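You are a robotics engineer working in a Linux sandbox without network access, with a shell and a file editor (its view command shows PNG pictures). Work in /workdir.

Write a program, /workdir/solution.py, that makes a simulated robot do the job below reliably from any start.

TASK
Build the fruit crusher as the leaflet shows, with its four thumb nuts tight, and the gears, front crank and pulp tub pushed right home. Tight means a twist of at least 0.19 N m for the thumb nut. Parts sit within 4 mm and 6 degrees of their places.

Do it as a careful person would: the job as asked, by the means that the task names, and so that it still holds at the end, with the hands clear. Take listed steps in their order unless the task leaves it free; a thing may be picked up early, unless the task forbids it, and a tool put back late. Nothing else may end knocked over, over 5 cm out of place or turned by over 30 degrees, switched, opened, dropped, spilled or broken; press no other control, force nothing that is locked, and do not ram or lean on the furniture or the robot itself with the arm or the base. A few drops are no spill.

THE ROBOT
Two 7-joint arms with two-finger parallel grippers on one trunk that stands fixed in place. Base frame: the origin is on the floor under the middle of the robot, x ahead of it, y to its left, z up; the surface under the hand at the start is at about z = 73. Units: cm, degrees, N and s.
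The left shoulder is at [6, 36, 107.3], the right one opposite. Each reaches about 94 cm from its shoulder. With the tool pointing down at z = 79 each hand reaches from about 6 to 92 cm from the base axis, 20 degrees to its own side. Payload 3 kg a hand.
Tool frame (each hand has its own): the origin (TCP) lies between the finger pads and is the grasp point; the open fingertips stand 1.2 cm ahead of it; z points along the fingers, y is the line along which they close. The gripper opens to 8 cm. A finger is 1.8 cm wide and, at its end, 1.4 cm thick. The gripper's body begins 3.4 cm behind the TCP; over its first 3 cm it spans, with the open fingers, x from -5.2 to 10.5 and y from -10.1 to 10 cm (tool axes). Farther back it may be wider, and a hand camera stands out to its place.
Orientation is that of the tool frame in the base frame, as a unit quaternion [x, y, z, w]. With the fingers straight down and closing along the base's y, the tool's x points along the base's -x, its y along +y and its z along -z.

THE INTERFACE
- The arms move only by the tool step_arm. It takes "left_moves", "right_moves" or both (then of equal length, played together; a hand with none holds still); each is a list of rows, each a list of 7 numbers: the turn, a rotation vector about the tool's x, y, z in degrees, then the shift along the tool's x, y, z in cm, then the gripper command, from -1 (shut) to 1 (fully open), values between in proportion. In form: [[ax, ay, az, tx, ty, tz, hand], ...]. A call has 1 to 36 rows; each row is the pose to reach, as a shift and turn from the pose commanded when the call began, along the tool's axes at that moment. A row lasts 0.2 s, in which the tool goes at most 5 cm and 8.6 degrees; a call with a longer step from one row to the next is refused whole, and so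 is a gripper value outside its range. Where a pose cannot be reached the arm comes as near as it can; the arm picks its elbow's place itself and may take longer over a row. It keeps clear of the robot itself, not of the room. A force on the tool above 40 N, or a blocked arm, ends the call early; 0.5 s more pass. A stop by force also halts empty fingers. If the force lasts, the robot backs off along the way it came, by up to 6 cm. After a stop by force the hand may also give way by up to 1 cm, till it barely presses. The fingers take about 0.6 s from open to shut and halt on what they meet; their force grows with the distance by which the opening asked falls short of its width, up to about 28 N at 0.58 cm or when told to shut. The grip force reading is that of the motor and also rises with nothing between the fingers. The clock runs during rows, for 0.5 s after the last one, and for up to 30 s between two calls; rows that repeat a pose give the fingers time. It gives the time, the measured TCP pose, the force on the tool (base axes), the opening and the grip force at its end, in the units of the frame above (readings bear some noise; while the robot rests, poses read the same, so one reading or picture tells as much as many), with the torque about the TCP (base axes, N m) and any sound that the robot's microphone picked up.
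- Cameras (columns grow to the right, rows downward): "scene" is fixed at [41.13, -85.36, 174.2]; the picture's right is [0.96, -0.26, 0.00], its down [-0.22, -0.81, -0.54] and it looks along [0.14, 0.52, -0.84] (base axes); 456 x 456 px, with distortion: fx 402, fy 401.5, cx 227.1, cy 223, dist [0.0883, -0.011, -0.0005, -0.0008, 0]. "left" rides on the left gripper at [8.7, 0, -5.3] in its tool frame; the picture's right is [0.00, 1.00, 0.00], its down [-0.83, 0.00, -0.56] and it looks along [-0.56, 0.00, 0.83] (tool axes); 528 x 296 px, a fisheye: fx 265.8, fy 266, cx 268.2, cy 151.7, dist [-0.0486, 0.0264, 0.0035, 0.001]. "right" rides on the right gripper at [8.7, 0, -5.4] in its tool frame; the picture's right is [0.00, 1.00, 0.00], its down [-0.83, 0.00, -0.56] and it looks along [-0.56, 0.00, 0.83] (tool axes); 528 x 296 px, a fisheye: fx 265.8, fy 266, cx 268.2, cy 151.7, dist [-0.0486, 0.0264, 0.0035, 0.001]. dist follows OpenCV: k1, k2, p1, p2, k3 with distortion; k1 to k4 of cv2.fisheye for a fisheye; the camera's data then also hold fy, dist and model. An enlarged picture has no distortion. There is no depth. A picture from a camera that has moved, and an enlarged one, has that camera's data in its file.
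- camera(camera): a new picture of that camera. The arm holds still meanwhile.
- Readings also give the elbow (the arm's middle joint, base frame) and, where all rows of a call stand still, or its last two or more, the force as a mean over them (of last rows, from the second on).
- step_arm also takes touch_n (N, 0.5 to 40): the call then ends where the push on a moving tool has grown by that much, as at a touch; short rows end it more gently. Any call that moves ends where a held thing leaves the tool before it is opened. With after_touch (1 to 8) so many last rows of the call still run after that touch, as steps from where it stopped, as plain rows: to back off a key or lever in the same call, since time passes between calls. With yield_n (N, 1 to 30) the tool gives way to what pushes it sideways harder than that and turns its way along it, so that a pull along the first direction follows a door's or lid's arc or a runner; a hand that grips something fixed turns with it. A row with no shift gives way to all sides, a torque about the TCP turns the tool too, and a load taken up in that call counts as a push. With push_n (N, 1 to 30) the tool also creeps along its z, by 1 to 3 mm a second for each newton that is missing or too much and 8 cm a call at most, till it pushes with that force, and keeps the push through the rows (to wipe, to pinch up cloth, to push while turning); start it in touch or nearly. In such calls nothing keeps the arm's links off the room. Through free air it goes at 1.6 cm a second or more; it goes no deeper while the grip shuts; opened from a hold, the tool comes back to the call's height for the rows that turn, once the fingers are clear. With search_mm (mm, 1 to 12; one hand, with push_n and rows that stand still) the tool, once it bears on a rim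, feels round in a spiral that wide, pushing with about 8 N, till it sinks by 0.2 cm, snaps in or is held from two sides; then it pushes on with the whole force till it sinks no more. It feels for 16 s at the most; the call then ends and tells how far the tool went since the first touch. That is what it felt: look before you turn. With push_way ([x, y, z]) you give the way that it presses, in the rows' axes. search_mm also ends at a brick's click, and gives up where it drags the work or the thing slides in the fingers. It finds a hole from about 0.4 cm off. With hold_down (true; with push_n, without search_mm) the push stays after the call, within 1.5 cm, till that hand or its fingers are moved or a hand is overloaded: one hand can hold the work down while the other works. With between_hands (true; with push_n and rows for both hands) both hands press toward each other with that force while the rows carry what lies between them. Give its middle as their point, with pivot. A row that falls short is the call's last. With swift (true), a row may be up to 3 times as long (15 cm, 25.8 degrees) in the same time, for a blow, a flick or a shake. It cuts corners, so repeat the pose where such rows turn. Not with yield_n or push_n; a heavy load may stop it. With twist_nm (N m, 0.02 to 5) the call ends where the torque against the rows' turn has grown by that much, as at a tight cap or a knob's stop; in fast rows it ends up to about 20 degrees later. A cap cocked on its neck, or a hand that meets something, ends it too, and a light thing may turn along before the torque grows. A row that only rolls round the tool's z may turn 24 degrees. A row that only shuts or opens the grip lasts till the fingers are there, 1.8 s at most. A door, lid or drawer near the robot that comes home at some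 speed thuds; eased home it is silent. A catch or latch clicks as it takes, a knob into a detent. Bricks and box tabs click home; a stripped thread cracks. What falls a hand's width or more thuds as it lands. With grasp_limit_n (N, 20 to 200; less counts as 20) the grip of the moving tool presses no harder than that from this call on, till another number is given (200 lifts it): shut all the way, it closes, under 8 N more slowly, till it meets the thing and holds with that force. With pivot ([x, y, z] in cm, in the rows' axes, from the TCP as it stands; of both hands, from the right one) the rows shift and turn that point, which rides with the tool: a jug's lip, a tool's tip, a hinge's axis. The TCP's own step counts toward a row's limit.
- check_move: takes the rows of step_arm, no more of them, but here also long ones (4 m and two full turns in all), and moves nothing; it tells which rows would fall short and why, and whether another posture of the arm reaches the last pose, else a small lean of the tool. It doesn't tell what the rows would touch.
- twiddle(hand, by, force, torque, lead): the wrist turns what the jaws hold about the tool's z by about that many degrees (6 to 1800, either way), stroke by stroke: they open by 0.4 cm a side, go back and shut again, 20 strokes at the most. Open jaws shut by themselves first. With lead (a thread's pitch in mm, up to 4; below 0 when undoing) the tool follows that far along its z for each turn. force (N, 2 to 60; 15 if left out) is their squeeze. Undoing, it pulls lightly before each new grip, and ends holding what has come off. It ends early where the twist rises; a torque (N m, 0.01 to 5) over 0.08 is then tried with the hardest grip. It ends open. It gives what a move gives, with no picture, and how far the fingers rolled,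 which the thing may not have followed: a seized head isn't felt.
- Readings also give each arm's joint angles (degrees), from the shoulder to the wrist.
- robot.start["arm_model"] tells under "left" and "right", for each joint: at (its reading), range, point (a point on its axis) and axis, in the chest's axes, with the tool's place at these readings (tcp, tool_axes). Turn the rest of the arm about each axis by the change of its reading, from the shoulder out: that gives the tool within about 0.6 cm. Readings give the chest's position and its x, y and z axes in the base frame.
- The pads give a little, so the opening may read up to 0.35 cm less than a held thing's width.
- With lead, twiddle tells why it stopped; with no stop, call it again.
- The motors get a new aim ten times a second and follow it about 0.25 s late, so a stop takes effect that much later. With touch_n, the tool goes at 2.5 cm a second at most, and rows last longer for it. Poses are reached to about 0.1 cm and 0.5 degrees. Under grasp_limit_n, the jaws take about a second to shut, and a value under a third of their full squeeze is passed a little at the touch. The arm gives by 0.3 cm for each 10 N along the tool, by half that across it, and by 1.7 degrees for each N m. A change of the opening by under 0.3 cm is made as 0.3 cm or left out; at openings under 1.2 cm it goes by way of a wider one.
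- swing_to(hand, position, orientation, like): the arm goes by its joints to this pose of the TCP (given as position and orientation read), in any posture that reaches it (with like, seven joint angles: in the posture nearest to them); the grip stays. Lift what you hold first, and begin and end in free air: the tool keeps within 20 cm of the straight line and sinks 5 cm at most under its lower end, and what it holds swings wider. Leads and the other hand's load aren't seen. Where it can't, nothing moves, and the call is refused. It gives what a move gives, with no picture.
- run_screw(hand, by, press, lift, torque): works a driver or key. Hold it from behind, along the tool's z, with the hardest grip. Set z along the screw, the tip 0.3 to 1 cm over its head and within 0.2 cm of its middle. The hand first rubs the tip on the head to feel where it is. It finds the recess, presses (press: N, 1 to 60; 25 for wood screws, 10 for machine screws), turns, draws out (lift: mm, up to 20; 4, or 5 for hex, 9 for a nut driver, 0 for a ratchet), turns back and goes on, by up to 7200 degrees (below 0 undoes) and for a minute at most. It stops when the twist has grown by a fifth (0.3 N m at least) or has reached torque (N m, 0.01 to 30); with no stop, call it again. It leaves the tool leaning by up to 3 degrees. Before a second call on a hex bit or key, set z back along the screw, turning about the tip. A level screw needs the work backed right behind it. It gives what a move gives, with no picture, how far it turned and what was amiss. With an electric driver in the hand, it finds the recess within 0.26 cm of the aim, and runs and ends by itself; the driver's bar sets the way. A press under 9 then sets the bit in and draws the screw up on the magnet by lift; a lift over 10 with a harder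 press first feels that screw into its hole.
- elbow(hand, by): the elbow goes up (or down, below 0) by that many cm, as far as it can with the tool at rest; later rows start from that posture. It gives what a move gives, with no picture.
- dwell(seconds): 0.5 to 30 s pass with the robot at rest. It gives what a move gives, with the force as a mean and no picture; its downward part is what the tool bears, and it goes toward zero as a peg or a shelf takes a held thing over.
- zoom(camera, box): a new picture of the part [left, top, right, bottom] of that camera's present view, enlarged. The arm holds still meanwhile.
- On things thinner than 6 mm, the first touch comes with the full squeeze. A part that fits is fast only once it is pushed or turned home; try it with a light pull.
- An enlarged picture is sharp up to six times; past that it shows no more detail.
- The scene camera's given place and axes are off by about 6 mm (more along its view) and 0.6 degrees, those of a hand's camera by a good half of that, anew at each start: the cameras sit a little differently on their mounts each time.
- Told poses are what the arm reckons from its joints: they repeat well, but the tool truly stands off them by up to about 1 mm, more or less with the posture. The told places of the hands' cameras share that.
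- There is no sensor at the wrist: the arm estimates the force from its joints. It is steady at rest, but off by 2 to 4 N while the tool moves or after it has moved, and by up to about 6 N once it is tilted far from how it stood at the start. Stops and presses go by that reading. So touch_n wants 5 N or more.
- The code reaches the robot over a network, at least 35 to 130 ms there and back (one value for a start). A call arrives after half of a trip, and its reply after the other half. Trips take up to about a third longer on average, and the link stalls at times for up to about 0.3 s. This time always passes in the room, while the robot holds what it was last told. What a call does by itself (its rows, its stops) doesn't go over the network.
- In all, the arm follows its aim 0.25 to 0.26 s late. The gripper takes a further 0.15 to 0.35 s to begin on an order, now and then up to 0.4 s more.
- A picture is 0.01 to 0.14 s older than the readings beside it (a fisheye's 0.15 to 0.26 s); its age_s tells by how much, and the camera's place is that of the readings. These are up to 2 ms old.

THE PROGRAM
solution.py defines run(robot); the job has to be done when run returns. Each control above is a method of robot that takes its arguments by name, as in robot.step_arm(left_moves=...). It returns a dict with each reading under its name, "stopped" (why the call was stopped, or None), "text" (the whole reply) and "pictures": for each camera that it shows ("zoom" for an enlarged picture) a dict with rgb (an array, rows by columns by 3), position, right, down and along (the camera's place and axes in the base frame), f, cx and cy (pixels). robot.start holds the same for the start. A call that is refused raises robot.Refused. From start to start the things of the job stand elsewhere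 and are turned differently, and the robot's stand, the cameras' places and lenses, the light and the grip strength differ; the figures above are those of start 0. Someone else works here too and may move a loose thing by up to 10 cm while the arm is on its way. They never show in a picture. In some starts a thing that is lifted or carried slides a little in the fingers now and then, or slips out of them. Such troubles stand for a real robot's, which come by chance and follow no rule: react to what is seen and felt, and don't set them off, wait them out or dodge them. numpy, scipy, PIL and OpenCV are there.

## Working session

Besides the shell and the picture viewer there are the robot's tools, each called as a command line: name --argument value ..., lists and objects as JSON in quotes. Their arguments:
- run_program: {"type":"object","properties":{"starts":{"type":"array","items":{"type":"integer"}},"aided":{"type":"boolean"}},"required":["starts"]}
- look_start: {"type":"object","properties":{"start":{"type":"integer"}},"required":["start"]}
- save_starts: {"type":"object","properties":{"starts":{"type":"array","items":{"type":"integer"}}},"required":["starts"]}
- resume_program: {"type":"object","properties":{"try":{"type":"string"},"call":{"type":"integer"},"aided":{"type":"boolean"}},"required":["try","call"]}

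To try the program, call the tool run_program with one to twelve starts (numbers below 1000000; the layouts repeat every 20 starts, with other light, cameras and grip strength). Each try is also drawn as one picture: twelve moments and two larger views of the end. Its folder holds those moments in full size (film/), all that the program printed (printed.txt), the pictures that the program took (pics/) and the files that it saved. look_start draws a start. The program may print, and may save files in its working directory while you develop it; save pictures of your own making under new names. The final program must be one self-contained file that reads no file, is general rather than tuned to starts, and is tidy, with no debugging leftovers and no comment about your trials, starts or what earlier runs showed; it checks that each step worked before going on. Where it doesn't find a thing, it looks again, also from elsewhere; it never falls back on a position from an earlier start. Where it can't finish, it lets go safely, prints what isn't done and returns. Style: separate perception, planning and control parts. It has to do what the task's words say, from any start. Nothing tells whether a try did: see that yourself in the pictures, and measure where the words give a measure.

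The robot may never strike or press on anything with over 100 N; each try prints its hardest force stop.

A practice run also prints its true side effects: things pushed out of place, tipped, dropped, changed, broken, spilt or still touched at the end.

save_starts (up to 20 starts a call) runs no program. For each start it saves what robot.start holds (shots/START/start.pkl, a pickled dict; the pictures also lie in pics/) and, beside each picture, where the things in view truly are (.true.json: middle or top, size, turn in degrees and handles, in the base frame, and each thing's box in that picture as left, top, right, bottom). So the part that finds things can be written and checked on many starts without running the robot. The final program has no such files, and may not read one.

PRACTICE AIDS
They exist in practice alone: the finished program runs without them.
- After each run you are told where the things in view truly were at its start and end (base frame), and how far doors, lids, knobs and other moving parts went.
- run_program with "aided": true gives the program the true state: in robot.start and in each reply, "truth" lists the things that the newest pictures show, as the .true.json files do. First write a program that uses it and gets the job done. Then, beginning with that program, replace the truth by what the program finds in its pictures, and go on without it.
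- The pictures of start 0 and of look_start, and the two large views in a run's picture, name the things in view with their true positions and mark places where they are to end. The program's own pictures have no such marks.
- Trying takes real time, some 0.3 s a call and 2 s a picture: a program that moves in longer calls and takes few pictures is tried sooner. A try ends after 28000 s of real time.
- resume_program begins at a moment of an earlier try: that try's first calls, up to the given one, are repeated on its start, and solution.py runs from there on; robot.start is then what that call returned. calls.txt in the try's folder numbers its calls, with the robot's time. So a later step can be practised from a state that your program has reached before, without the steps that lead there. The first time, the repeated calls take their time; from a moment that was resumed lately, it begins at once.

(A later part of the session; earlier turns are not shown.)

```bash
cd /workdir && cat src/34_scene.py src/40_kin.py
```

```text
def on_table(view, shape, pose, level, others):
    """Whether the table's colour shows round a body."""
    corners = apply(pose, shape.corners) * [1, 1, 0]
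    outward = ring(0.8, level, 24)
    points = corners[np.argmax(outward @ corners.T, axis=1)] + outward
    points = points[view.shows(view.project(points)) & view.in_sight(points, [(shape, pose), *others], 0.1)]
    return view.coloured("table", view.project(points)).sum() > 0.3 * len(points)


def overlap(first, second):
    """Whether two bodies share a good part of the smaller one's ground."""
    small, large = sorted((ConvexHull(apply(pose, shape.corners)[:, :2])
                           for shape, pose in (first, second)), key=lambda hull: hull.volume)
    rim = small.points[small.vertices]
    return (outside_by(large, (rim + rim.mean(axis=0)) / 2) < 0).mean() > 0.25


class Thing:
    def __init__(self, kind, pose):
        self.kind, self.shape, self.pose = kind, SHAPES[kind], pose
        self.fitted = kind == "frame"
        self.bore_known = False

    @property
    def middle(self):
        return apply(self.pose, self.shape.middle)


class Scene:
    """What the robot believes to stand where."""

    def __init__(self):
        self.level = TABLE_Z
        self.things = []
        self.footprints = np.zeros((0, 2))

    @property
    def frame(self):
        return self.things[0].pose

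    @property
    def ground(self):
        """The part of the table that is known to be there, since things have stood round it."""
        return ConvexHull(self.footprints)

    def add(self, kind, pose):
        self.things.append(Thing(kind, pose))
        self.footprints = np.vstack([self.footprints, apply(pose, SHAPES[kind].corners)[:, :2]])
        for load, place in RACK_LOADS.get(kind, ()):
            self.add(load, pose @ place)

    def move_frame(self, pose):
        """Takes a fresh measure of the frame; all that is fitted goes with it."""
        change = pose @ inverse(self.frame)
        for thing in self.things:
            if thing.fitted:
                thing.pose = from_twist(to_twist(change @ thing.pose))

    def loose(self, kind):
        return [thing for thing in self.things if thing.kind == kind and not thing.fitted]

    def fitted_at(self, kind, place):
        """The fitted part of a kind that lies nearest a place on the frame, if any is near."""
        for thing in self.things:
            near = gap(thing.pose, self.frame @ place)[0] < 3.5 or COUNTS.get(kind) == 1
            if thing.kind == kind and thing.fitted and near:
                return thing
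        return None

    def bodies(self, *without):
        return [(thing.shape, thing.pose) for thing in self.things if thing not in without]

    def sightings(self, views, finder, most):
        """(pose, support) of things that the views bear out and nothing known accounts for."""
        known, shape = self.bodies(), finder.shape

        def best_apart(results, least, count):
            kept = []
            for pose, rating in sorted(results, key=lambda result: -result[1]):
                rivals = known + [(shape, other) for other, _ in kept]
                if rating > least and not any(overlap((shape, pose), rival) for rival in rivals):
                    kept.append((pose, rating))
            return kept[:count]

        def in_all_views(pose):
            lengths = np.array([view.edges_of(shape, pose, known)[3].sum() for view in views])
            fits = [(fit([view], shape, pose, ON_TABLE / 2, known, reaches=(4, 2)), length ** 2)
                    for view, length in zip(views, lengths) if length >= 0.4 * lengths.max()]
            mean = np.average([[*twist_between(pose, found), rating] for (found, rating), _ in fits],
                              axis=0, weights=[weight for _, weight in fits])
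            whole = max(view.shows(view.project(apply(pose, shape.corners))).mean() for view in views)
            return nudged(pose, mean[:6]), mean[6] * (whole if shape.radius < 20 else 1)

        glimpses = [result for view in views
                    for result in finder.find(view, self.level, known, most + 2)
                    if on_table(view, shape, result[0], self.level, known)]
        checked = [in_all_views(nudged(pose, [0, 0, 0, 0, 0, yaw]))
                   for pose, _ in best_apart(glimpses, 0.35, most + 4) for yaw in (0, 180)]
        note('sightings', finder.kind, [(p[:2, 3].round(1).tolist(), round(float(r), 2)) for p, r in checked])  #D
        return best_apart(checked, 0.4, most)

    def missing(self):
        """How many things of each kind are yet to be found."""
        return collections.Counter(COUNTS) - collections.Counter(thing.kind for thing in self.things)

    def take_stock(self, views):
        """Adds the missing things that the views show standing upright on the table."""
        for kind in COUNTS:
            if wanted := self.missing()[kind]:
                for pose, _ in self.sightings(views, Finder(kind), wanted):
                    self.add(kind, pose)

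    def likenesses(self, view, kind):
        """Poses at which a view from above may show a missing thing, the likeliest first.

        It may lie any way up, on the table, on the frame's board or back in its rack.
        """
        known, shape = self.bodies(), SHAPES[kind]
        found = [result for attitude in RESTS[kind] for finder in [Finder(kind, attitude)]
                 for height in (0, BOARD_TOP)
                 for result in finder.find(view, self.level + height, known, 2)]
        slots = [rack.pose @ place for rack in self.things
                 for load, place in RACK_LOADS.get(rack.kind, ()) if load == kind]
        found += [search([view], shape, slot, [0.1, 0.5, 0.1, 1, 12, 1], known, slot) for slot in slots]
        taken = [thing.middle for thing in self.things if thing.kind == kind]
        note('likenesses', kind, [(p[:3, 3].round(1).tolist(), round(float(r), 2)) for p, r in sorted(found, key=lambda result: -result[1])[:5]])  #D
        return [pose for pose, rating in sorted(found, key=lambda result: -result[1]) if rating > 0.25
                and all(np.linalg.norm(apply(pose, shape.middle) - other) > 1.5 for other in taken)]

    def make_out(self, views, kind):
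        """Adds a missing thing if close views, the first of them from above, agree on it."""
        known, shape = self.bodies(), SHAPES[kind]
        swivel = min(6, 20 / shape.radius)
        results = []
        for pose in self.likenesses(views[0], kind)[:6]:
            pivot = shift(*apply(pose, shape.middle))
            for yaw in range(0, 360, 90 if kind == "block" else 180):
                turned = pivot @ turn(Z, yaw) @ inverse(pivot) @ pose
                results.append(search(views, shape, turned, [0.25, 0.25, 0.5, *[swivel] * 3], known, pivot))
        pose, rating = max(results, key=lambda result: result[1], default=(None, 0))
        note('make out', kind, [(p[:3, 3].round(1).tolist(), p[2, :3].round(2).tolist(), round(float(r), 2)) for p, r in sorted(results, key=lambda result: -result[1])[:6]])  #D
        if rating > SURE:
            [show(view, [(shape, pose)], known, f'made out {rating:.2f}') for view in views]  #D
            self.add(kind, pose)


# ======================================================================================
# Planning
# ======================================================================================

FOREARM_RADIUS = 5.5


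class Kinematics:
    """One arm's joints, for telling beforehand which poses it reaches with room to spare."""

    def __init__(self, model, chest):
        self.at = np.array(model["at"], float)
        self.low, self.high = np.array(model["range"], float).T
        self.points = apply(chest, model["point"])
        self.axes = unit(np.array(model["axis"]) @ chest[:3, :3].T)
        tool = shift(*model["tcp"])
        tool[:3, :3] = Rotation.from_matrix(np.array(model["tool_axes"]).T).as_matrix()
        self.tool = chest @ tool
        self.shoulder = self.points[0]

    def forward(self, joints):
        """Tool poses, and each joint's point and axis, for rows of joint angles."""
        chain = np.tile(np.eye(4), (len(joints), 1, 1))
        points, axes = [], []
        for point, axis, angles in zip(self.points, self.axes, np.radians(joints - self.at).T):
            points.append(chain[:, :3, :3] @ point + chain[:, :3, 3])
            axes.append(chain[:, :3, :3] @ axis)
            link = np.tile(np.eye(4), (len(joints), 1, 1))
            link[:, :3, :3] = Rotation.from_rotvec(np.outer(angles, axis)).as_matrix()
            link[:, :3, 3] = point - link[:, :3, :3] @ point
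            chain = chain @ link
        return chain @ self.tool, np.stack(points, 1), np.stack(axes, 1)

    def forearm(self, joints):
        """For rows of joint angles, the middles of balls of FOREARM_RADIUS that cover the forearm."""
        _, points, axes = self.forward(joints)
        back = unit(points[:, 3] - points[:, 5])
        return np.stack([points[:, 5] + along * back + aside * axes[:, 5]
                         for along in (0, 7, 14, 21) for aside in (-5, 0, 5)], axis=1)

    def bearing(self, point):
        return heading(np.asarray(point)[:2] - self.shoulder[:2])

    def _descend(self, joints, targets, ease, low, high):
        """Moves the joints toward the targets within limits. Tells which have arrived."""
        for _ in range(22):
            poses, points, axes = self.forward(joints)
            spin = Rotation.from_matrix(targets[:, :3, :3] @ poses[:, :3, :3].transpose(0, 2, 1))
            error = np.c_[(targets[:, :3, 3] - poses[:, :3, 3]) / 30, spin.as_rotvec()][..., None]
            levers = np.cross(axes, poses[:, None, :3, 3] - points) / 30
            jacobian = np.concatenate([levers, axes], axis=2)
            free = ease * np.where((joints > low) & (joints < high), 1, 0.05)
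            jacobian = jacobian * free[..., None]
            damping = 0.001 + 0.02 * np.abs(error).max(axis=1, keepdims=True)
            normal = jacobian.transpose(0, 2, 1) @ jacobian + damping * np.eye(6)
            step = np.degrees(jacobian @ np.linalg.solve(normal, error))[..., 0] * free
            step *= np.minimum(1, 20 / (np.abs(step).max(axis=1, keepdims=True) + 1e-9))
            joints = np.clip(joints + step, low, high)
        return joints, np.abs(error).max(axis=(1, 2)) < 0.006

    def _room(self, joints):
        room = np.minimum(joints - self.low, self.high - joints)
        room[:, 2] = 40 - np.abs(joints[:, 2]) / 2
        room[:, 3] = np.minimum(3 * room[:, 3], joints[:, 3] - 33)
        room[:, 4] -= 50
        room[:, 6] -= 15
        return room.min(axis=1)

    def solve(self, targets):
        """Joint angles for each pose, and their room in degrees (below 0: not reached).

        The elbow stays up, unless swinging it aside spares the wrist its limits.
        """
        targets = np.array(targets)
        joints = np.tile([0, 10, 0, 115, 0, 60, 0.0], (len(targets), 1))
        wrists = targets[:, :3, 3] - 20 * targets[:, :3, 2]
        joints[:, 0] = self.axes[0, 2] * heading((wrists - self.shoulder).T)
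        poses, _, axes = self.forward(joints)
        rest = Rotation.from_matrix(targets[:, :3, :3] @ poses[:, :3, :3].transpose(0, 2, 1))
        joints[:, 6] = np.einsum("ij,ij->i", rest.as_rotvec(degrees=True), axes[:, 6])
        spin_freely = np.eye(7)[6] * 360
        joints, arrived = self._descend(joints, targets, np.array([1, 1, 0.1, 1, 1, 1, 1]),
                                        self.low - spin_freely, self.high + spin_freely)
        middle = (self.low[6] + self.high[6]) / 2
        joints[:, 6] = middle + wrap(joints[:, 6] - middle)
        room = np.where(arrived, self._room(joints), -99)
        cramped = np.flatnonzero(arrived & (room < 6) & (joints[:, 3] > 90))
        if len(cramped):
            margin = np.array([10, 10, 0, 3, 70, 10, 25])
            swung, arrived = self._descend(joints[cramped], targets[cramped], np.ones(7),
                                           self.low + margin, self.high - margin)
            better = arrived & (self._room(swung) > 6)
            joints[cramped[better]], room[cramped[better]] = swung[better], 6
        return joints, room


def bounds(shape, pose):
    corners = apply(pose, shape.corners)
    return corners.min(axis=0), corners.max(axis=0)


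class Obstacles:
    """The table and what stands on it, as (shape, pose) pairs."""

    def __init__(self, level, bodies):
        self.level = level
        self.bodies = [(shape, pose, *bounds(shape, pose), apply(pose, shape.points))
                       for shape, pose in bodies]

    def forearm_room(self, forearms):
        """For each row of balls that cover a forearm, its distance from the obstacles."""
        balls = forearms.reshape(-1, 3)
        least = np.full(len(balls), FOREARM_RADIUS + 10)
        for shape, pose, low, high, _ in self.bodies:
            to_bounds = np.linalg.norm(balls - np.clip(balls, low, high), axis=1)
            near = to_bounds < least
            if near.any():
                to_shape = np.maximum(shape.distance(apply(inverse(pose), balls[near])), to_bounds[near])
                least[near] = np.minimum(least[near], to_shape)
        return least.reshape(len(forearms), -1).min(axis=1) - FOREARM_RADIUS

    def clearance(self, movers, enough=3.0, table=True):
        """The least distance of the moving bodies from the obstacles, up to `enough`."""
        least = enough
        for shape, pose in movers:
            low, high = bounds(shape, pose)
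            if table:
                least = min(least, low[2] - self.level)
            own = apply(pose, shape.points)
            for other, place, other_low, other_high, points in self.bodies:
                margin = max(least, 0)
                start = np.maximum(low, other_low) - margin
                end = np.minimum(high, other_high) + margin
                if (start > end).any():
                    continue
                for solid, at, probes in ((other, place, own), (shape, pose, points)):
                    probes = probes[((probes > start) & (probes < end)).all(axis=1)]
                    if len(probes):
                        least = min(least, solid.distance(apply(inverse(at), probes)).min())
        return least


def route(kinematics, joints, start, goal, movers, obstacles, margin=2.5):
    """Poses that lead up, across as the joints go, and down, no higher than obstacles demand.

    `movers` gives the hand's bodies, with its load, at a tool pose.
    """
    final = kinematics.solve([goal])[0][0]
    count = 2 + int(max(gap(start, goal)[0] / 2.5, np.abs(final - joints)[3:].max() / 10))
    fractions = np.linspace(0, 1, count)
    swing = kinematics.forward(np.linspace(joints, final, count))[0]
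    first, last = twist_between(swing[0], start), twist_between(swing[-1], goal)
    across = [nudged(pose, first + part * (last - first)) for pose, part in zip(swing, fractions)]
    for pose, z in zip(across, np.linspace(start[2, 3], goal[2, 3], count)):
        pose[2, 3] = z

    def raised(pose):
        return shift(z=max(0, height - pose[2, 3])) @ pose

    height = min(start[2, 3], goal[2, 3])
    for pose in across:
        while obstacles.clearance(movers(raised(pose)), margin) < margin:
            height = max(height, pose[2, 3]) + 1
    return [raised(pose) for pose in across] + [goal]
```

```bash
cd /workdir && cat src/42_plan.py src/50_control.py
```

```text
def tilted(yaw, lean=0):
    """The tool's attitude from above.

    At yaw 0 the jaws close along y and the camera is toward -x; `lean` raises the camera.
    """
    return turn(Z, yaw) @ turn(Y, lean) @ POINTING_DOWN


def hold(point, yaw, lean=0):
    """The tool's pose with the middle of its pads at a point."""
    return shift(*point) @ tilted(yaw, lean) @ shift(z=-PAD_MIDDLE)


def leeway(arm, obstacles, poses):
    """For each tool pose, the joints' room in degrees.

    It counts for less where the forearm comes near a thing or the other shoulder, and where
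    the arm has failed to get before.
    """
    poses, kinematics = np.array(poses), arm.kinematics
    joints, room = kinematics.solve(poses)
    balls = kinematics.forearm(joints)
    to_shoulder = np.linalg.norm(balls - kinematics.shoulder * [1, -1, 1], axis=2).min(axis=1)
    room = np.minimum(room, 6 * np.minimum(obstacles.forearm_room(balls), to_shoulder - 20))
    for missed in arm.missed:
        room -= 25 * (np.abs(poses - missed) < [0.3, 0.3, 0.3, 3]).all(axis=(1, 2))
    return room


def viewpoints(arm, obstacles, target, distance, yaw, lean):
    """Clear, reachable tool poses that aim the camera at a point, nearest to the wish first."""
    lens = apply(arm.mount, [0, 0, distance])
    changes = sorted(itertools.product(range(-90, 91, 30), range(-40, 41, 10)),
                     key=lambda change: abs(change[0]) + 2 * abs(change[1]))
    poses = [shift(*target) @ tilted(yaw + swing, lean + tip) @ shift(*-lens)
             for swing, tip in changes if -35 <= lean + tip <= 45]
    for pose, room in zip(poses, leeway(arm, obstacles, poses)):
        if room > 8 and obstacles.clearance(hand_bodies(pose, 8)) >= 3:
            yield pose


Grip = collections.namedtuple("Grip", "pose width cost", defaults=[0])
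Move = collections.namedtuple("Move", "cost thing arm grip symmetry goal")
Stroke = collections.namedtuple("Stroke", "cost thing arm opening path")

PAD_MIDDLE, HOVER, SPARE_OPENING, HANG = 0.33, 7.5, 1.2, 60
STATIONS = {"right": [(-12, -4), (-14, -22), (-8, -38), (14, -38), (24, -24), (16, -4)],
            "left": [(16, 20), (14, 46), (-8, 46), (-10, 26), (-14, 8)]}
AS_IT_LIES = [np.eye(4)]
HALF_TURNS = [np.eye(4), turn(Z, 180)]
QUARTER_ROLLS = [turn(Y, angle) for angle in range(0, 360, 90)]
SYMMETRIES = {
    "block": HALF_TURNS, "hopper": HALF_TURNS, "crank": AS_IT_LIES, "tub": AS_IT_LIES,
    "roller": [roll @ turn(Y, play) for roll in QUARTER_ROLLS for play in (0, 7.5, -7.5, 17, -17)],
    "bar": [half @ turn(X, angle) for half in HALF_TURNS for angle in (0, 180)],
    "gear": [half @ roll for half in HALF_TURNS for roll in QUARTER_ROLLS],
    "nut": [turn(Z, angle) for angle in range(0, 360, 30)]}
# Grips with which a part can go to its seat.
FITTING_GRIPS = {
    "block": [Grip(hold((0, 0, 0.57), yaw, lean), 2.5, abs(lean) / 30)
              for yaw in (0, 180) for lean in (0, 15, -15, 30)],
    "roller": [Grip(hold((0, -8.35, 0), 90, lean), 0.9, (lean + 18) / 9) for lean in (-18, -9, 0)],
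    "bar": [Grip(hold((x, 0, 0.66 + abs(lean) / 130), yaw, lean), 1.68, abs(x) / 3 + abs(lean) / 30)
            for x in (0, 2.6, -2.6) for yaw in (0, 180) for lean in (0, 15, -15)],
    "nut": [Grip(hold((0, 0, 1.35), yaw, lean), 2.64, abs(lean) / 2)
            for yaw in range(0, 360, 30) for lean in (0, 6, -6)],
    "gear": [Grip(turn(Y, roll) @ hold((0, 0, 1.75), yaw), 1.39)
             for roll in (0, 15, -15, 30) for yaw in (0, 180)],
    "crank": [Grip(hold((0, -1.25, 0.1), yaw), 2.19, yaw > 90) for yaw in (90, 270)],
    "hopper": [Grip(hold((x, y, 7.2), yaw + 90 * (y == 0), lean), 0.3, abs(lean) / 30)
               for x, y in ((0, 6.85), (0, -6.85), (7.35, 0), (-7.35, 0))
               for yaw in (0, 180) for lean in (0, 20)],
    "tub": [Grip(hold((-8.7, 0, 3.6), yaw, lean), 2.4, abs(lean) / 30)
            for yaw in (0, 180) for lean in (0, 15, -15)]}
# Where else a part can be pinched to shift it: a point, the way the jaws close, and the width.
PINCHES = {
    "block": [((0, 0, 0), Y, 2.5), ((0, 0.9, 0), X, 3.3), ((0, -0.9, 0), X, 3.3),
              ((0, 0, 0), (1.65, 1.25, 0), 4.14), ((0, 0, 0), (1.65, -1.25, 0), 4.14)],
    "roller": [((0, 0, 0), apply(turn(Y, roll), X), 4.96) for roll in range(0, 180, 30)],
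    "bar": [((x, 0, 0), Y, 1.68) for x in (0, 3, -3, 5, -5, 7, -7, 8.5, -8.5, 9.2, -9.2)],
    "nut": [((0, 0, 0.9), apply(turn(Z, yaw), X), 2.64) for yaw in range(0, 180, 30)],
    "gear": [((0, 0, 0), Y, 1.39)]
    + [((0, 0, 0), apply(turn(Y, roll), X), 5.9) for roll in range(0, 180, 30)],
    "crank": [((0, -1.25, 0), X, 2.19), ((7, -4.6, 0), X, 2.14), ((3.5, -2.62, 0), Y, 0.55)],
    "hopper": [((0, side * 6.85, 7.2), Y, 0.3) for side in SIGNS]
    + [((side * 7.35, 0, 7.2), X, 0.3) for side in SIGNS],
    "tub": [((-8.7, 0, 3.6), Y, 2.4), ((6.25, 0, 4.2), X, 0.3)]
    + [((-0.8, side * 4.15, 4.2), Y, 0.3) for side in SIGNS]}
# How far from upright a part can be let go so that it still falls upright.
TIPPING = {"block": 31, "nut": 10, "gear": 8}


def slant(kind, pose):
    """How far a block, a nut or a gear is tipped from standing upright."""
    height = np.hypot(pose[2, 0], pose[2, 2]) if kind == "gear" else pose[2, 2]
    return np.degrees(np.arccos(np.clip(height, -1, 1)))


def carrying_grips(thing, level, leans=(0, 7, -7, 15, -15, 22, -22, 30, 42)):
    """Grips from above on a part, however it lies."""
    grips = []
    top = bounds(thing.shape, thing.pose)[1][2]
    for point, closing, width in PINCHES[thing.kind]:
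        point, closing = apply(thing.pose, point), unit(thing.pose[:3, :3] @ closing)
        point[2] = max(point[2], top - max(1.3, width / 2))
        lever = np.linalg.norm((point - thing.middle)[:2])
        for side, lean in itertools.product(SIGNS, leans):
            tool = hold(point, heading(closing) + 90 * side, lean)
            tool[2, 3] += max(0, level + 0.2 - bounds(FINGER, tool)[0][2])
            if abs(closing[2]) < 0.27:
                grips.append(Grip(inverse(thing.pose) @ tool, width, lever / 4 + width / 3))
    return grips


def way_out(kind, grip, pose):
    """The poses through which a part is lifted.

    A roller held by its square is too heavy to stay level, so it is swung up to hang.
    """
    if kind != "roller" or grip.width > 1:
        return [shift(z=height) @ pose for height in (2.5, 5)]
    hinge = shift(*apply(pose, [0, 6.1, 0]) - 0.65 * Z) @ turn(Z, heading(pose[:3, 1]) - 90)
    swing = [shift(z=tilt / HANG) @ hinge @ turn(X, -tilt) @ inverse(hinge) @ pose
             for tilt in np.linspace(0, HANG, 7)[1:]]
    return swing + [shift(z=4) @ swing[-1]]


def pushes(point, way, run_up, attitudes):
    """For each attitude, tool poses that come down and then drive the fingertips to a point."""
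    paths = []
    for attitude in attitudes:
        corners = PAD.corners * [1, 0, 1]
        tip = corners[np.argmax(apply(attitude, corners) @ (way - Z))]
        end = shift(*point) @ attitude @ shift(*-tip)
        start = shift(*-run_up * way) @ end
        paths.append([shift(z=5) @ start, start, end])
    return paths


def cheapest(plans):
    return min(filter(None, plans), key=lambda plan: plan.cost, default=None)


class Planner:
    """Chooses which arm works on which part, and how."""

    def __init__(self, scene, arms):
        self.scene, self.arms = scene, arms

    def _obstacles(self, thing):
        return Obstacles(self.scene.level, self.scene.bodies(thing))

    @staticmethod
    def _strain(arm, obstacles, paths):
        """For each list of tool poses, a cost for nearness to the arm's limits; inf if beyond."""
        room = leeway(arm, obstacles, [pose for path in paths for pose in path])
        room = np.minimum.reduceat(room, np.cumsum([0] + [len(path) for path in paths[:-1]]))
        return np.where(room > 2, 1.5 * (1 - np.minimum(room, 24) / 24) ** 2, np.inf)

    @staticmethod
    def _tightness(obstacles, path, opening, least):
        """A cost for how near the hand comes to things.

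        It is inf if a finger is nearer than `least`, or the rest nearer than three times that.
        """
        room = 1.0
        for shape, pose in (body for tool in path for body in hand_bodies(tool, opening)):
            berth = 0 if shape is FINGER else 2 * least
            room = obstacles.clearance([(shape, pose)], room + berth, table=False) - berth
            height = bounds(shape, pose)[0][2] - obstacles.level
            if room <= least or height < (0 if shape is FINGER else 0.5):
                return np.inf
        return 2 * (1 - room)

    def move(self, thing, pose, symmetries, grips, goals):
        """The cheapest way of taking a part from a pose to one of the goals, or None.

        A goal is a list of the part's poses on its way in; it is let go at the last one.
        """
        picks, puts = {}, {}
        for (g, grip), (s, symmetry) in itertools.product(enumerate(grips), enumerate(symmetries)):
            tool = pose @ symmetry @ grip.pose
            if tool[2, 2] < -0.45:
                lift = way_out(thing.kind, grip, pose @ symmetry)
                picks[g, s] = [tool, tool @ shift(z=-3), tool @ shift(z=-HOVER),
                               lift[-1] @ grip.pose, shift(z=5) @ lift[-1] @ grip.pose]
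        for g, (k, goal) in itertools.product({g for g, _ in picks}, enumerate(goals)):
            if (goal[-1] @ grips[g].pose)[2, 2] < -0.45:
                puts[g, k] = [step @ grips[g].pose for step in goal[::-1]]
                puts[g, k].append(puts[g, k][0] @ shift(z=-4))
        if not puts:
            return None
        obstacles = self._obstacles(thing)

        @functools.cache
        def tightness(g, index, picking):
            if picking:
                return self._tightness(obstacles, picks[g, index], grips[g].width + SPARE_OPENING, 0.15)
            return self._tightness(obstacles, puts[g, index], grips[g].width + 0.3, 0)

        options = []
        for arm in self.arms:
            pick_strain = dict(zip(picks, self._strain(arm, obstacles, list(picks.values()))))
            put_strain = dict(zip(puts, self._strain(arm, obstacles, list(puts.values()))))
            for (g, s), k in itertools.product(picks, range(len(goals))):
                if np.isfinite(strain := pick_strain[g, s] + put_strain.get((g, k), np.inf)):
                    first, last = picks[g, s][0], puts[g, k][0]
                    distance, angle = gap(first, last)
                    leaning = 2 + first[2, 2] + last[2, 2]
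                    cost = grips[g].cost + strain + distance / 100 + angle / 400 + 6 * leaning
                    options.append((cost, g, s, k, arm))
        best = Move(np.inf, *[None] * 5)
        for cost, g, s, k, arm in sorted(options, key=lambda option: option[0]):
            for index, picking in ((s, True), (k, False)):
                if cost < best.cost:
                    cost += tightness(g, index, picking)
            if cost < best.cost:
                best = Move(cost, thing, arm, grips[g], symmetries[s], goals[k])
        return best if best.thing else None

    def stroke(self, thing, paths, opening):
        """The best of several paths of the empty hand, given in the frame's axes, or None."""
        placed = [[self.scene.frame @ blend(start, end, part) for start, end in zip(path, path[1:])
                   for part in (0, 0.33, 0.67, 1)] for path in paths]
        obstacles = self._obstacles(thing)
        costs = [self._tightness(obstacles, path, opening, 0.05) + rank / 10
                 for rank, path in enumerate(placed)]
        return cheapest(Stroke(cost, thing, arm, opening, path) for arm in self.arms
                        for path, cost in zip(paths, costs + self._strain(arm, obstacles, placed))
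                        if np.isfinite(cost))

    def resting_places(self, thing, attitude):
        """For free spots on the table, the roomiest and handiest first: the ways to set it there."""
        scene, shape = self.scene, thing.shape
        spots = apply(scene.frame, [(x, y, 0) for x in range(-24, 31, 2) for y in range(-50, 61, 2)])
        spots = spots[outside_by(scene.ground, spots) < 0]
        room = np.full(len(spots), 13.0)
        for other, pose in scene.bodies(thing):
            for corners in (apply(pose, solid) for solid in other.solids):
                below_hand = corners[:, 2].max() < scene.level + 4.2
                room = np.minimum(room, outside_by(ConvexHull(corners[:, :2]), spots) + 7 * below_hand)
        costs = np.linalg.norm(spots - thing.middle, axis=1) / 15 - room
        for arm in self.arms:
            reach = np.linalg.norm((spots - arm.kinematics.shoulder)[:, :2], axis=1)
            costs += np.maximum(np.abs(reach - 53) - 18, 0) / 3
        centred = shift(*-apply(attitude, shape.middle)[:2], -bounds(shape, attitude)[0][2]) @ attitude
        obstacles = self._obstacles(thing)
        for spot in distinct(spots[np.argsort(costs)], 3, 40):
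            poses = [shift(*spot[:2], scene.level) @ turn(Z, yaw) @ centred for yaw in range(0, 360, 30)]
            yield [pose for pose in poses
                   if outside_by(scene.ground, apply(pose, shape.corners)).max() < 1.5
                   and obstacles.clearance([(shape, pose)], 2, table=False) >= 2]

    def put_away(self, thing, arm, grip, origin):
        """The poses through which an arm can set down the part that it took from `origin`, or None."""
        obstacles = self._obstacles(thing)
        for poses in itertools.chain([[origin]], self.resting_places(thing, origin)):
            for pose in poses:
                goal = [*way_out(thing.kind, grip, pose)[::-1], pose]
                path = [step @ grip.pose for step in goal]
                if np.isfinite(self._strain(arm, obstacles, [path])[0]) and np.isfinite(
                        self._tightness(obstacles, [shift(z=0.5) @ tool for tool in path],
                                        grip.width + 0.8, 0.2)):
                    return goal
        return None

    def reaches(self, kind, *places):
        """Whether one arm can hold a part, in the usual grip, at all these places on the frame."""
        path = [self.scene.frame @ place @ FITTING_GRIPS[kind][0].pose for place in places]
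        return any(arm.kinematics.solve(path)[1].min() > 2 for arm in self.arms)

    def to_seat(self, thing, pose, way_in):
        return self.move(thing, pose, SYMMETRIES[thing.kind], FITTING_GRIPS[thing.kind], [way_in])

    def relay(self, thing, way_in):
        """A move that sets a part down where it can be taken to its seat from, or None."""
        grips = carrying_grips(thing, self.scene.level)
        if not self.move(thing, thing.pose, AS_IT_LIES, grips, [[thing.pose]]):
            return None
        found = []
        attitude = thing.pose if thing.kind in ("roller", "gear", "crank") else np.eye(4)
        for poses in self.resting_places(thing, attitude):
            for pose in poses:
                onward = self.to_seat(thing, pose, way_in)
                first = onward and self.move(thing, thing.pose, AS_IT_LIES, grips,
                                             [[shift(z=3) @ pose, pose]])
                if first:
                    found.append(first._replace(cost=first.cost + onward.cost))
            if len(found) >= 8:
                break
        return cheapest(found)

    def turn_over(self, thing):
        """A move that tips a fallen part upright or, if it is upside down, onto its side. Or None."""
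        kind, table = thing.kind, Obstacles(self.scene.level, [])

        def clears_table(grip, pose):
            lowered = shift(z=table.level - bounds(thing.shape, pose)[0][2]) @ pose
            return np.isfinite(self._tightness(table, [lowered @ grip.pose], grip.width, 0))

        grips = [grip for grip in carrying_grips(thing, table.level, range(-36, 63, 3))
                 if clears_table(grip, thing.pose)]
        aim = 90 if slant(kind, thing.pose) > 135 else 0
        tippings = [(miss + 4 * grip.cost, grip, attitude) for grip in grips
                    for angle in (90, 83, 76, 68, 60, -60, -68, -76, -83, -90)
                    for attitude in [turn((thing.pose @ grip.pose)[:3, 1], angle) @ thing.pose]
                    if (miss := abs(slant(kind, attitude) - aim)) < (31 if aim else TIPPING[kind])
                    and clears_table(grip, attitude)]
        for _, grip, attitude in sorted(tippings, key=lambda tipping: tipping[0]):
            if self.move(thing, thing.pose, AS_IT_LIES, [grip], [[thing.pose]]):
                spots = itertools.islice(self.resting_places(thing, attitude), 12)
                goals = [[shift(z=3) @ pose, pose] for poses in spots for pose in poses]
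                if move := self.move(thing, thing.pose, AS_IT_LIES, [grip], goals):
                    return move
        return self.bring_out(thing)

    def bring_out(self, thing):
        """A move that takes a part, as it lies, to where there is more room. Or None."""
        grips = carrying_grips(thing, self.scene.level)
        for poses in itertools.islice(self.resting_places(thing, thing.pose), 12):
            goals = [[shift(z=3) @ pose, pose] for pose in poses
                     if min(np.divide(gap(pose, thing.pose), (4, 45))) > 1]
            if move := self.move(thing, thing.pose, AS_IT_LIES, grips, goals):
                return move
        return None

    def push_aside(self, thing, way_in):
        """A stroke that slides a bar sideways to where it can be gripped, or None."""
        place = inverse(self.scene.frame) @ thing.pose
        obstacles = self._obstacles(thing)
        for distance, side in itertools.product(range(2, 9), SIGNS):
            poses = [thing.pose @ shift(y=side * (distance + spare)) for spare in (-0.5, 0.5)]
            if all(obstacles.clearance([(thing.shape, pose)], 1, table=False) > 0.3
                   and self.to_seat(thing, pose, way_in) for pose in poses):
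                way = side * place[:3, 1]
                attitudes = [tilted(heading(way) + yaw, sign * lean) for lean in (0, 5, 9, 14, 20)
                             for yaw, sign in ((0, 1), (180, -1))]
                points = apply(place, [(x, side * (distance - 0.87), 0) for x in (0, 3, -3)]) - 0.2 * Z
                paths = [path for point in points for path in pushes(point, way, distance + 0.4, attitudes)]
                if stroke := self.stroke(thing, paths, 8):
                    return stroke
        return None

    def next_action(self, kind, way_in):
        """What to do first to bring a loose part to its seat, or None.

        A part that lies on the frame goes first, and so do parts far from the right arm.
        """
        things = sorted(self.scene.loose(kind), key=lambda thing: -thing.middle[1])
        things = [thing for thing in things if thing.middle[2] > self.scene.level + 9] or things
        fallen = [thing for thing in things if kind in TIPPING and slant(kind, thing.pose) > 45]
        standing = [thing for thing in things if thing not in fallen]
        direct = [move._replace(cost=move.cost - thing.middle[1] / 8) for thing in standing
                  if (move := self.to_seat(thing, thing.pose, way_in))]
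        detours = itertools.chain((self.relay(thing, way_in) for thing in standing),
                                  (self.push_aside(thing, way_in) for thing in things if kind == "bar"),
                                  map(self.turn_over, fallen))
        return cheapest(direct) or next(filter(None, detours), None)


# ======================================================================================
# Control
# ======================================================================================

class Setback(Exception):
    """A step went wrong in a way that another attempt may mend."""


class Arm:
    """One arm with its gripper and camera."""

    ROW_CM, ROW_DEGREES, ROWS_PER_CALL = 4.8, 8.2, 20

    def __init__(self, robot, side):
        self.robot, self.side = robot, side
        start = robot.start
        chest = from_axes(start["chest position"], start["chest axes"])
        self.kinematics = Kinematics(start["arm_model"][side], chest)
        self.read(start)
        self.lens = {key: start["pictures"][side][key] for key in ("f", "cx", "cy")}
        self.mount = inverse(self.tool) @ View(start["pictures"][side], self.tool, self.opening).told
        self.correction = np.zeros(6)
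        self.jaws = min(8.0, self.opening)
        self.missed = []

    def read(self, reply):
        self.tool = shift(*reply[f"{self.side}_position"])
        self.tool[:3, :3] = Rotation.from_quat(reply[f"{self.side}_orientation"]).as_matrix()
        self.force = np.array(reply[f"{self.side}_force"], float)
        self.opening = float(reply[f"{self.side}_gripper_width"])
        self.joints = np.array(reply[f"{self.side}_joint angles"], float)
        self.stopped = reply["stopped"] or ""
        # The shoulder has two sets of angles for each posture; the flipped one is near its limits.
        self.flipped = abs(self.joints[2]) > 90
        if self.flipped:
            self.joints[:3] = wrap(self.joints[:3] * [1, -1, 1] + [180, 0, 180])

    def play(self, poses, **options):
        """Runs one row for each pose."""
        rows = [[*np.roll(to_twist(inverse(self.tool) @ pose), 3).tolist(), self.jaws / 4 - 1]
                for pose in poses]
        self.read(self.robot.step_arm(**{f"{self.side}_moves": rows}, **options))
        if "left the tool" in self.stopped:
            raise Setback("the part slipped out of the fingers")

    def paced(self, waypoints, pace):
        """One pose a row along the waypoints, easing in and out; `pace` 1 is full speed."""
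        points = [self.tool, *waypoints]
        legs = [max(np.divide(gap(a, b), (self.ROW_CM, self.ROW_DEGREES))) + 1e-6
                for a, b in zip(points, points[1:])]
        ends = np.cumsum(legs)
        count = int(np.ceil(ends[-1] / pace + 1.5))
        steps = np.minimum(1, 0.4 * np.minimum(np.arange(count) + 1, count - np.arange(count)))
        poses = []
        for reached in np.cumsum(steps) / steps.sum() * ends[-1]:
            leg = min(np.searchsorted(ends, reached), len(legs) - 1)
            poses.append(blend(points[leg + 1], points[leg], (ends[leg] - reached) / legs[leg]))
        return poses

    def short_of(self, pose):
        """How far the tool is from a pose, four degrees counting as a cm."""
        return max(np.divide(gap(self.tool, pose), (1, 4)))

    def follow(self, waypoints, pace=1.0):
        """Moves through free air."""
        poses = self.paced(waypoints, pace)
        parts = np.array_split(poses, -(-len(poses) // self.ROWS_PER_CALL))
        for part in parts:
            self.play(self.paced(part, pace) + [part[-1]])
            if not self.stopped and self.short_of(part[-1]) > 0.5:
                self.play(self.paced(part[-1:], pace)[:36])
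            if self.stopped or self.short_of(part[-1]) > (0.5 if part is parts[-1] else 3):
                self.missed.append(poses[-1])
                raise Setback(f"the {self.side} arm fell short {self.stopped}")

    def creep(self, waypoints, speed=1.0, touch=10):
        """Moves at `speed` cm/s until it meets `touch` newtons. Tells whether it got through."""
        poses = []
        for start, goal in zip([self.tool, *waypoints], waypoints):
            distance, angle = gap(start, goal)
            count = int(np.clip(np.ceil(max(distance, angle / 8) / (0.2 * speed)),
                                1, 36 // len(waypoints)))
            poses += [blend(start, goal, (k + 1) / count) for k in range(count)]
        self.play(poses, touch_n=touch)
        if not self.stopped and gap(self.tool, poses[-1])[0] > 0.25:
            self.play([self.tool @ inverse(poses[-1]) @ self.tool])
            return False
        return not self.stopped

    def close_in(self, pose):
        """Goes the last bit to a pose among things."""
        if not self.creep([pose], 2.0) and self.short_of(pose) > 0.25:
            self.missed.append(pose)
            raise Setback("something is in the hand's way")

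    def set_jaws(self, opening):
        self.jaws = float(np.clip(opening, 0, 8))
        self.play([self.tool])

    def screw(self, torque, pitch):
        """Runs down the nut between the jaws. Tells whether it met the torque twice in a row."""
        met = 0
        for _ in range(6):
            self.read(self.robot.twiddle(hand=self.side, by=1260, force=15, torque=torque, lead=pitch))
            self.jaws = self.opening
            met = met + 1 if "torque" in self.stopped else 0
            if met == 2 or (self.stopped and not met):
                break
        return met == 2

    def raise_elbow(self):
        self.read(self.robot.elbow(hand=self.side, by=30))

    def unwind(self):
        """Swings the joints back to their usual posture. The hand must be well in the clear."""
        self.read(self.robot.swing_to(
            hand=self.side, position=self.tool[:3, 3].tolist(),
            orientation=Rotation.from_matrix(self.tool[:3, :3]).as_quat().tolist(),
            like=self.kinematics.solve([self.tool])[0][0].tolist()))

    def picture(self, point, radius):
        """An enlarged view of a ball about the point; its eye is reckoned from the tool's reading."""
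        local = apply(inverse(self.tool @ self.mount), point)
        off_axis = np.arctan2(np.linalg.norm(local[:2]), local[2])
        column, row = unit(local[:2]) * off_axis * self.lens["f"] + [self.lens["cx"], self.lens["cy"]]
        half = np.clip(np.arctan2(radius, np.linalg.norm(local)) * self.lens["f"], 44, 205)
        column, row = np.clip(column, half + 1, 527 - half), np.clip(row, 9, 287)
        area = [float(v) for v in (column - half, row - 8, column + half, row + 8)]
        self.read(self.robot.dwell(seconds=0.5))
        reply = self.robot.zoom(camera=self.side, box=area)
        picture = dict(reply["pictures"]["zoom"], position=(self.tool @ self.mount)[:3, 3])
        view = View(picture, self.tool, self.opening)
        view.pose = view.corrected(self.correction)
        keep_view(self, view)  #D
        return view
```

```bash
cd /workdir && cat src/55_handle.py
```

```text
class Handler:
    """Looks at, picks up, carries and lines up things, with one arm at a time."""

    def __init__(self, robot):
        self.robot = robot
        self.left, self.right = Arm(robot, "left"), Arm(robot, "right")
        self.arm = self.left
        self.scene = Scene()
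        self.planner = Planner(self.scene, [self.right, self.left])
        self.frames = {}
        self.headroom = 27
        self.load = self.grip = self.grasp = self.origin = None
        self.last_seen = []

    # ---- Moving ----

    def obstacles(self):
        return Obstacles(self.scene.level + self.headroom, self.scene.bodies(self.load))

    def movers(self, tool):
        held = [(self.load.shape, tool @ self.grasp)] if self.load else []
        return hand_bodies(tool, self.arm.opening) + held

    def travel(self, goal):
        arm = self.arm
        path = route(arm.kinematics, arm.joints, arm.tool, goal, self.movers, self.obstacles())
        arm.follow(path, 0.6 if self.load else 1.0)
        if abs(arm.joints[2]) > 30:
            arm.raise_elbow()

    def park(self):
        side = 1 if self.arm is self.left else -1
        self.travel(hold(self.arm.kinematics.shoulder + [14, side * 40, 4], side * 60))
        if self.arm.flipped or abs(self.arm.joints[2]) > 40:
            self.arm.unwind()

    def use(self, arm):
        if arm is not self.arm or arm.flipped:
            self.park()
            self.arm = arm
            if arm in self.frames:
                self.scene.move_frame(self.frames[arm])

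    def use_near(self, point):
        """Changes arms if the point is too far for the one in use."""
        def distance(arm):
            return np.linalg.norm((point - arm.kinematics.shoulder)[:2])

        self.use(self.arm if distance(self.arm) < 72 else min(self.frames, key=distance))

    # ---- Looking ----

    def look(self, target, distance, radius, yaw=None, lean=30):
        """A view of a ball about the target, or None if the arm can't get there."""
        yaw = self.arm.kinematics.bearing(target) if yaw is None else yaw
        for pose in viewpoints(self.arm, self.obstacles(), target, distance, yaw, lean):
            self.travel(pose)
            return self.arm.picture(target, radius)
        return None

    def find_frame(self):
        self.use(self.right)
        for spot in ((58, -15), (58, 15), (58, -45)):
            wide = self.look([*spot, TABLE_Z], 50, 50, yaw=0, lean=20)
            for patch in wide.patches("green")[:2] if wide else ():
                view = self.look(wide.on_level(patch, TABLE_Z + 8), 40, 21, yaw=0)
                found = self.scene.sightings([view], Finder("frame"), 1) if view else []
                for pose, _ in found:
                    self.scene.add("frame", pose @ turn(Z, 180 * (pose[0, 0] < 0)))
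                    return
        raise Setback("the frame is nowhere to be seen")

    def calibrate_camera(self):
        arm = self.arm
        target = apply(self.scene.frame, [0, 0, 10])
        bearing = arm.kinematics.bearing(target)
        side = 1 if arm is self.right else -1
        views = [self.look(target, 32, 15, bearing + side * swing, 10) for swing in (-70, 40, 150)]
        pads = []
        for opening in (6.5, 2.0):
            arm.set_jaws(opening)
            pads.append(arm.picture(apply(arm.tool, PAD_MIDDLE * Z), opening / 2 + 2.4))
        arm.set_jaws(8)
        arm.correction, self.frames[arm] = calibrate([v for v in views if v], pads, self.scene.frame)
        note('calibrated', arm.side, arm.correction, to_twist(self.frames[arm]))  #D
        self.scene.move_frame(self.frames[arm])
        self.scene.level = np.mean([frame[2, 3] for frame in self.frames.values()])

    def overhead(self, target, swing=0):
        """A wide view from above, or None."""
        self.arm.jaws = 8
        return self.look([*target[:2], self.scene.level], 47, 26, self.arm.kinematics.bearing(target) + swing)

    def sweep(self, swing=0):
        """Views of the arm's own half of the table."""
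        for spot in STATIONS[self.arm.side]:
            yield self.overhead(apply(self.scene.frame, [*spot, 0]), swing)

    def views_of(self, target, radius):
        """A view from where the hand is and then, as more are wanted, from other sides."""
        yield self.arm.picture(target, radius)
        for swing in (50, -50):
            yaw = self.arm.kinematics.bearing(target) + swing
            if view := self.look(target, max(24, 2.5 * radius), radius, yaw, 20):
                yield view

    def survey(self):
        if not self.scene.things:
            self.find_frame()
        views = []
        for arm in (self.right, self.left):
            self.use(arm)
            self.calibrate_camera()
            views += filter(None, self.sweep())
        self.scene.take_stock(views)
        self.seek()
        self.headroom = 6.5

    def lose(self, thing):
        self.scene.things.remove(thing)
        self.last_seen.append(thing.middle)

    def search_views(self):
        """Views of the places where things were lost, then of the whole table."""
        while self.last_seen:
            place = self.last_seen.pop()
            self.use_near(place)
            for swing in (0, 70, -70):
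                yield self.overhead(place, swing)
        for swing in (0, 70):
            for arm in sorted(self.frames, key=lambda arm: arm is not self.arm):
                self.use(arm)
                yield from self.sweep(swing)

    def examine(self, kind, place):
        """Looks closely, from above and from two sides, at what may be a missing thing."""
        radius = SHAPES[kind].radius + 3.5
        bearing = self.arm.kinematics.bearing(place)
        views = [self.look(place, max(26, 2.2 * radius), radius, bearing + swing, lean)
                 for swing, lean in ((0, 34), (60, 5), (-60, 5))]
        if any(views):
            self.scene.make_out(list(filter(None, views)), kind)

    def seek(self):
        """Looks for the things that the scene lacks."""
        views, examined = filter(None, self.search_views()), collections.defaultdict(list)
        while missing := self.scene.missing():
            view = next(views, None)
            if view is None:
                raise Setback(f"no {' and no '.join(missing)} can be found")
            for kind in missing:
                for pose in self.scene.likenesses(view, kind)[:4]:
                    place = apply(pose, SHAPES[kind].middle)
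                    if kind in self.scene.missing() and all(
                            np.linalg.norm(place - other) > 3 for other in examined[kind]):
                        examined[kind].append(place)
                        self.examine(kind, place)

    def locate(self, thing, view=None):
        """Measures a loose thing from close by. Tells whether it is still there."""
        view = view or self.arm.picture(thing.middle, thing.shape.radius + 1.5)
        swivel = min(4, np.degrees(0.2 / thing.shape.radius))
        slack = [0.25, 0.25, 0.06, 0.2, 3 if thing.kind in ("roller", "gear") else 0.2, swivel]
        pivot = shift(*thing.middle) @ turn(Z, heading(thing.pose[:3, 1]) - 90)
        pose, rating = search([view], thing.shape, thing.pose, slack, self.scene.bodies(thing), pivot)
        note('locate', thing.kind, twist_between(thing.pose, pose), rating)  #D
        show(view, [(thing.shape, pose)], self.scene.bodies(thing), f'locate {rating:.2f}')  #D
        thing.pose = pose
        if rating < SURE:
            self.lose(thing)
        return rating >= SURE

    def measure_frame(self, view, *without):
        """Takes the frame's pose from a view, so that the arm's own errors drop out."""
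        scene = self.scene
        scene.move_frame(self.frames[self.arm])
        pivot = shift(*self.arm.tool[:3, 3])
        pose, rating = search([view], SHAPES["frame"], scene.frame, [0.07] * 3 + [0.1] * 3,
                              scene.bodies(scene.things[0], *without), pivot)
        note('frame', twist_between(pivot, pose @ inverse(scene.frame) @ pivot), rating)  #D
        if rating > 0.35:
            scene.move_frame(pose)

    def measure_load(self, view):
        """Takes from a view how the load sits between the pads."""
        tool, load = self.arm.tool, self.load
        pivot = tool @ shift(z=PAD_MIDDLE)
        pose, rating = max((search([view], load.shape, tool @ self.grasp, slack,
                                   self.scene.bodies(load), pivot) for slack in (SNUG, SLIPPED)),
                           key=lambda result: result[1])
        note('load', load.kind, to_twist(inverse(tool) @ pose @ self.grip.pose), rating)  #D
        show(view, [(load.shape, pose)], [], f'load {rating:.2f}')  #D
        if rating < SURE:
            raise Setback(f"the {load.kind} doesn't sit in the hand as it should")
        load.pose, self.grasp = pose, inverse(tool) @ pose

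    def inspect(self, thing, slack):
        """Measures a thing on the frame. Returns its place in the frame's axes."""
        for widening, view in enumerate(self.views_of(thing.middle, thing.shape.radius + 3), 1):
            self.measure_frame(view)
            others = self.scene.bodies(thing)
            pose, rating = search([view], thing.shape, thing.pose, np.multiply(slack, widening),
                                  others, thing.pose)
            note('inspect', thing.kind, to_twist(inverse(self.scene.frame) @ pose), rating)  #D
            show(view, [(thing.shape, pose), others[0]], others[1:], f'inspect {rating:.2f}')  #D
            if rating > SURE:
                thing.pose = pose
                return inverse(self.scene.frame) @ pose
        self.lose(thing)
        raise Setback(f"the {thing.kind} is not on the frame")

    # ---- Handling ----

    def pick(self, move):
        thing, grip = move.thing, move.grip
        self.use(move.arm)
        arm = self.arm
        arm.jaws = grip.width + SPARE_OPENING
        self.travel(thing.pose @ move.symmetry @ grip.pose @ shift(z=-HOVER))
        if not self.locate(thing):
            raise Setback(f"the {thing.kind} is not where it was")
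        tool = thing.pose @ move.symmetry @ grip.pose
        arm.follow([tool @ shift(z=-4)], 0.5)
        arm.close_in(tool)
        arm.set_jaws(0)
        if not -0.5 < arm.opening - grip.width < 0.3:
            arm.set_jaws(max(arm.opening, grip.width) + 0.8)
            self.withdraw()
            self.locate(thing)
            raise Setback(f"the jaws missed the {thing.kind}")
        self.load, self.grip, self.grasp = thing, grip, inverse(grip.pose)
        self.origin = arm.tool @ self.grasp
        arm.follow([pose @ grip.pose for pose in way_out(thing.kind, grip, self.origin)], 0.25)
        between = (apply(arm.tool @ self.grasp, thing.shape.middle) + arm.tool[:3, 3]) / 2
        self.measure_load(arm.picture(between, thing.shape.radius + 1))

    def let_go(self, spare=0.8):
        """Opens the jaws and draws the hand back. Returns what it held."""
        thing, self.load = self.load, None
        thing.pose = self.arm.tool @ self.grasp
        self.arm.set_jaws(self.grip.width + spare)
        self.withdraw()
        return thing

    def withdraw(self):
        """Draws the empty hand back along its fingers, as far as there is room."""
        arm = self.arm
        obstacles = Obstacles(self.scene.level, self.scene.bodies())
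        poses = [arm.tool @ shift(z=-back) for back in (HOVER, 6, 4.5, 3)]
        roomy = [pose for pose, room in zip(poses, arm.kinematics.solve(poses)[1])
                 if room > 0 and obstacles.clearance(self.movers(pose)[2:], 0.3) >= 0.3]
        arm.follow(roomy[:1] or poses[-1:], 0.3)

    def set_down(self, goal):
        """Lowers the load onto the table through these poses."""
        tools = [pose @ inverse(self.grasp) for pose in goal]
        self.travel(tools[0])
        self.arm.creep(tools[1:], 2.0)
        if (self.arm.tool - tools[-1])[2, 3] > 0.6:
            self.arm.missed.append(tools[-1])
            raise Setback(f"there is no room to set the {self.load.kind} down")
        thing = self.let_go()
        thing.pose, thing.bore_known = goal[-1], False
        self.locate(thing)

    def carrying_to(self, place):
        """The tool pose that has the load at a place given in the frame's axes."""
        return self.scene.frame @ place @ inverse(self.grasp)

    def line_up(self, place, focus, radius):
        """Brings the load to a place on the frame by looking at both in one view."""
        if gap(self.arm.tool, self.carrying_to(place))[0] > 1:
            self.scene.move_frame(self.frames[self.arm])
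            self.travel(self.carrying_to(shift(z=1.5) @ place))
        for tolerance in (0.25, 0.25, 0.35, 0.5, 0.5):
            view = self.arm.picture(apply(self.scene.frame, focus), radius)
            self.measure_load(view)
            self.measure_frame(view)
            show(view, [(self.load.shape, self.load.pose), self.scene.bodies()[0]], self.scene.bodies(self.load)[1:], 'line up')  #D
            goal = self.carrying_to(place)
            distance, angle = gap(self.arm.tool, goal)
            note('line up', twist_between(self.arm.tool, goal))  #D
            if max(distance, angle / 6) < tolerance:
                return
            self.arm.creep([goal], 2.0)
        raise Setback(f"the {self.load.kind} can't be lined up")

    def slide(self, *places, speed=0.8, touch=9):
        """Eases the load through places on the frame. Returns how far off the last one it ends."""
        self.arm.creep([self.carrying_to(place) for place in places], speed, touch)
        note('slide', to_twist(inverse(self.scene.frame @ places[-1]) @ self.arm.tool @ self.grasp), self.arm.stopped)  #D
        return (inverse(self.scene.frame) @ self.arm.tool @ self.grasp - places[-1])[:3, 3]

    def ease_in(self, entry, way, run_up, depth, focus, radius, force=9):
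        """Slides the load `depth` past the place where it begins to engage, feeling round a snag."""
        def along(distance, aside=np.zeros(3)):
            return shift(*distance * way + aside) @ entry

        across = np.eye(3)[way == 0]
        for reach in (0, 0.12, 0.22):
            self.line_up(along(-run_up), focus, radius)
            for aside in ring(reach, 0, 6 if reach else 1, 150 * reach)[:, :2] @ across:
                self.slide(along(-0.3, aside), speed=1.2)
                if self.slide(along(0.55, aside), speed=0.5) @ way > -0.25:
                    rest = self.slide(along(depth, aside / 2), speed=11 / force, touch=force)
                    if rest @ way > -0.2 - force / 60:
                        return
                self.slide(along(-0.3, aside), speed=1.5, touch=25)
            self.slide(along(-run_up), speed=1.5, touch=25)
        raise Setback(f"the {self.load.kind} won't go in")

    def begin(self, stroke):
        """Brings the empty hand down to the start of a stroke. Returns the stroke's other poses."""
        if stroke is None:
            raise Setback("the hand can't get at the part")
        self.use(stroke.arm)
        self.arm.jaws = stroke.opening
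        above, *poses = (self.scene.frame @ pose for pose in stroke.path)
        self.travel(above)
        self.arm.close_in(poses[0])
        return poses

    def shove(self, stroke, force=0):
        """Pushes along a stroke; with a force, on past its end until that force is met."""
        start, end = self.begin(stroke)
        arm, way = self.arm, unit((end - start)[:3, 3])
        if force:
            arm.creep([shift(*-0.3 * way) @ end], 1.5, 8)
            met = not arm.creep([shift(*1.8 * way) @ end], 0.45, force)
        else:
            met = not arm.creep([end], 1.5, 15)
        note('shoved', (end - arm.tool)[:3, 3] @ way, arm.force, met)  #D
        arm.play([shift(*-back * way) @ arm.tool for back in (0.4, 0.8)])
        self.withdraw()
        return met

    def recover(self):
        """Gets the hand empty and clear after a setback."""
        arm, load = self.arm, self.load
        arm.read(self.robot.dwell(seconds=1))
        if load and arm.opening < max(0.05, self.grip.width - 0.9):
            load.pose, self.load = arm.tool @ self.grasp, None
            self.lose(load)
        if self.obstacles().clearance(self.movers(arm.tool)) < 2:
            arm.creep([shift(z=4) @ arm.tool], 2.5, 25)
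        if self.load:
            grip = self.grip._replace(pose=inverse(self.grasp))
            goal = self.planner.put_away(load, arm, grip, self.origin)
            if goal is None:
                raise Setback(f"there is nowhere to put the {load.kind}")
            self.set_down(goal)
```

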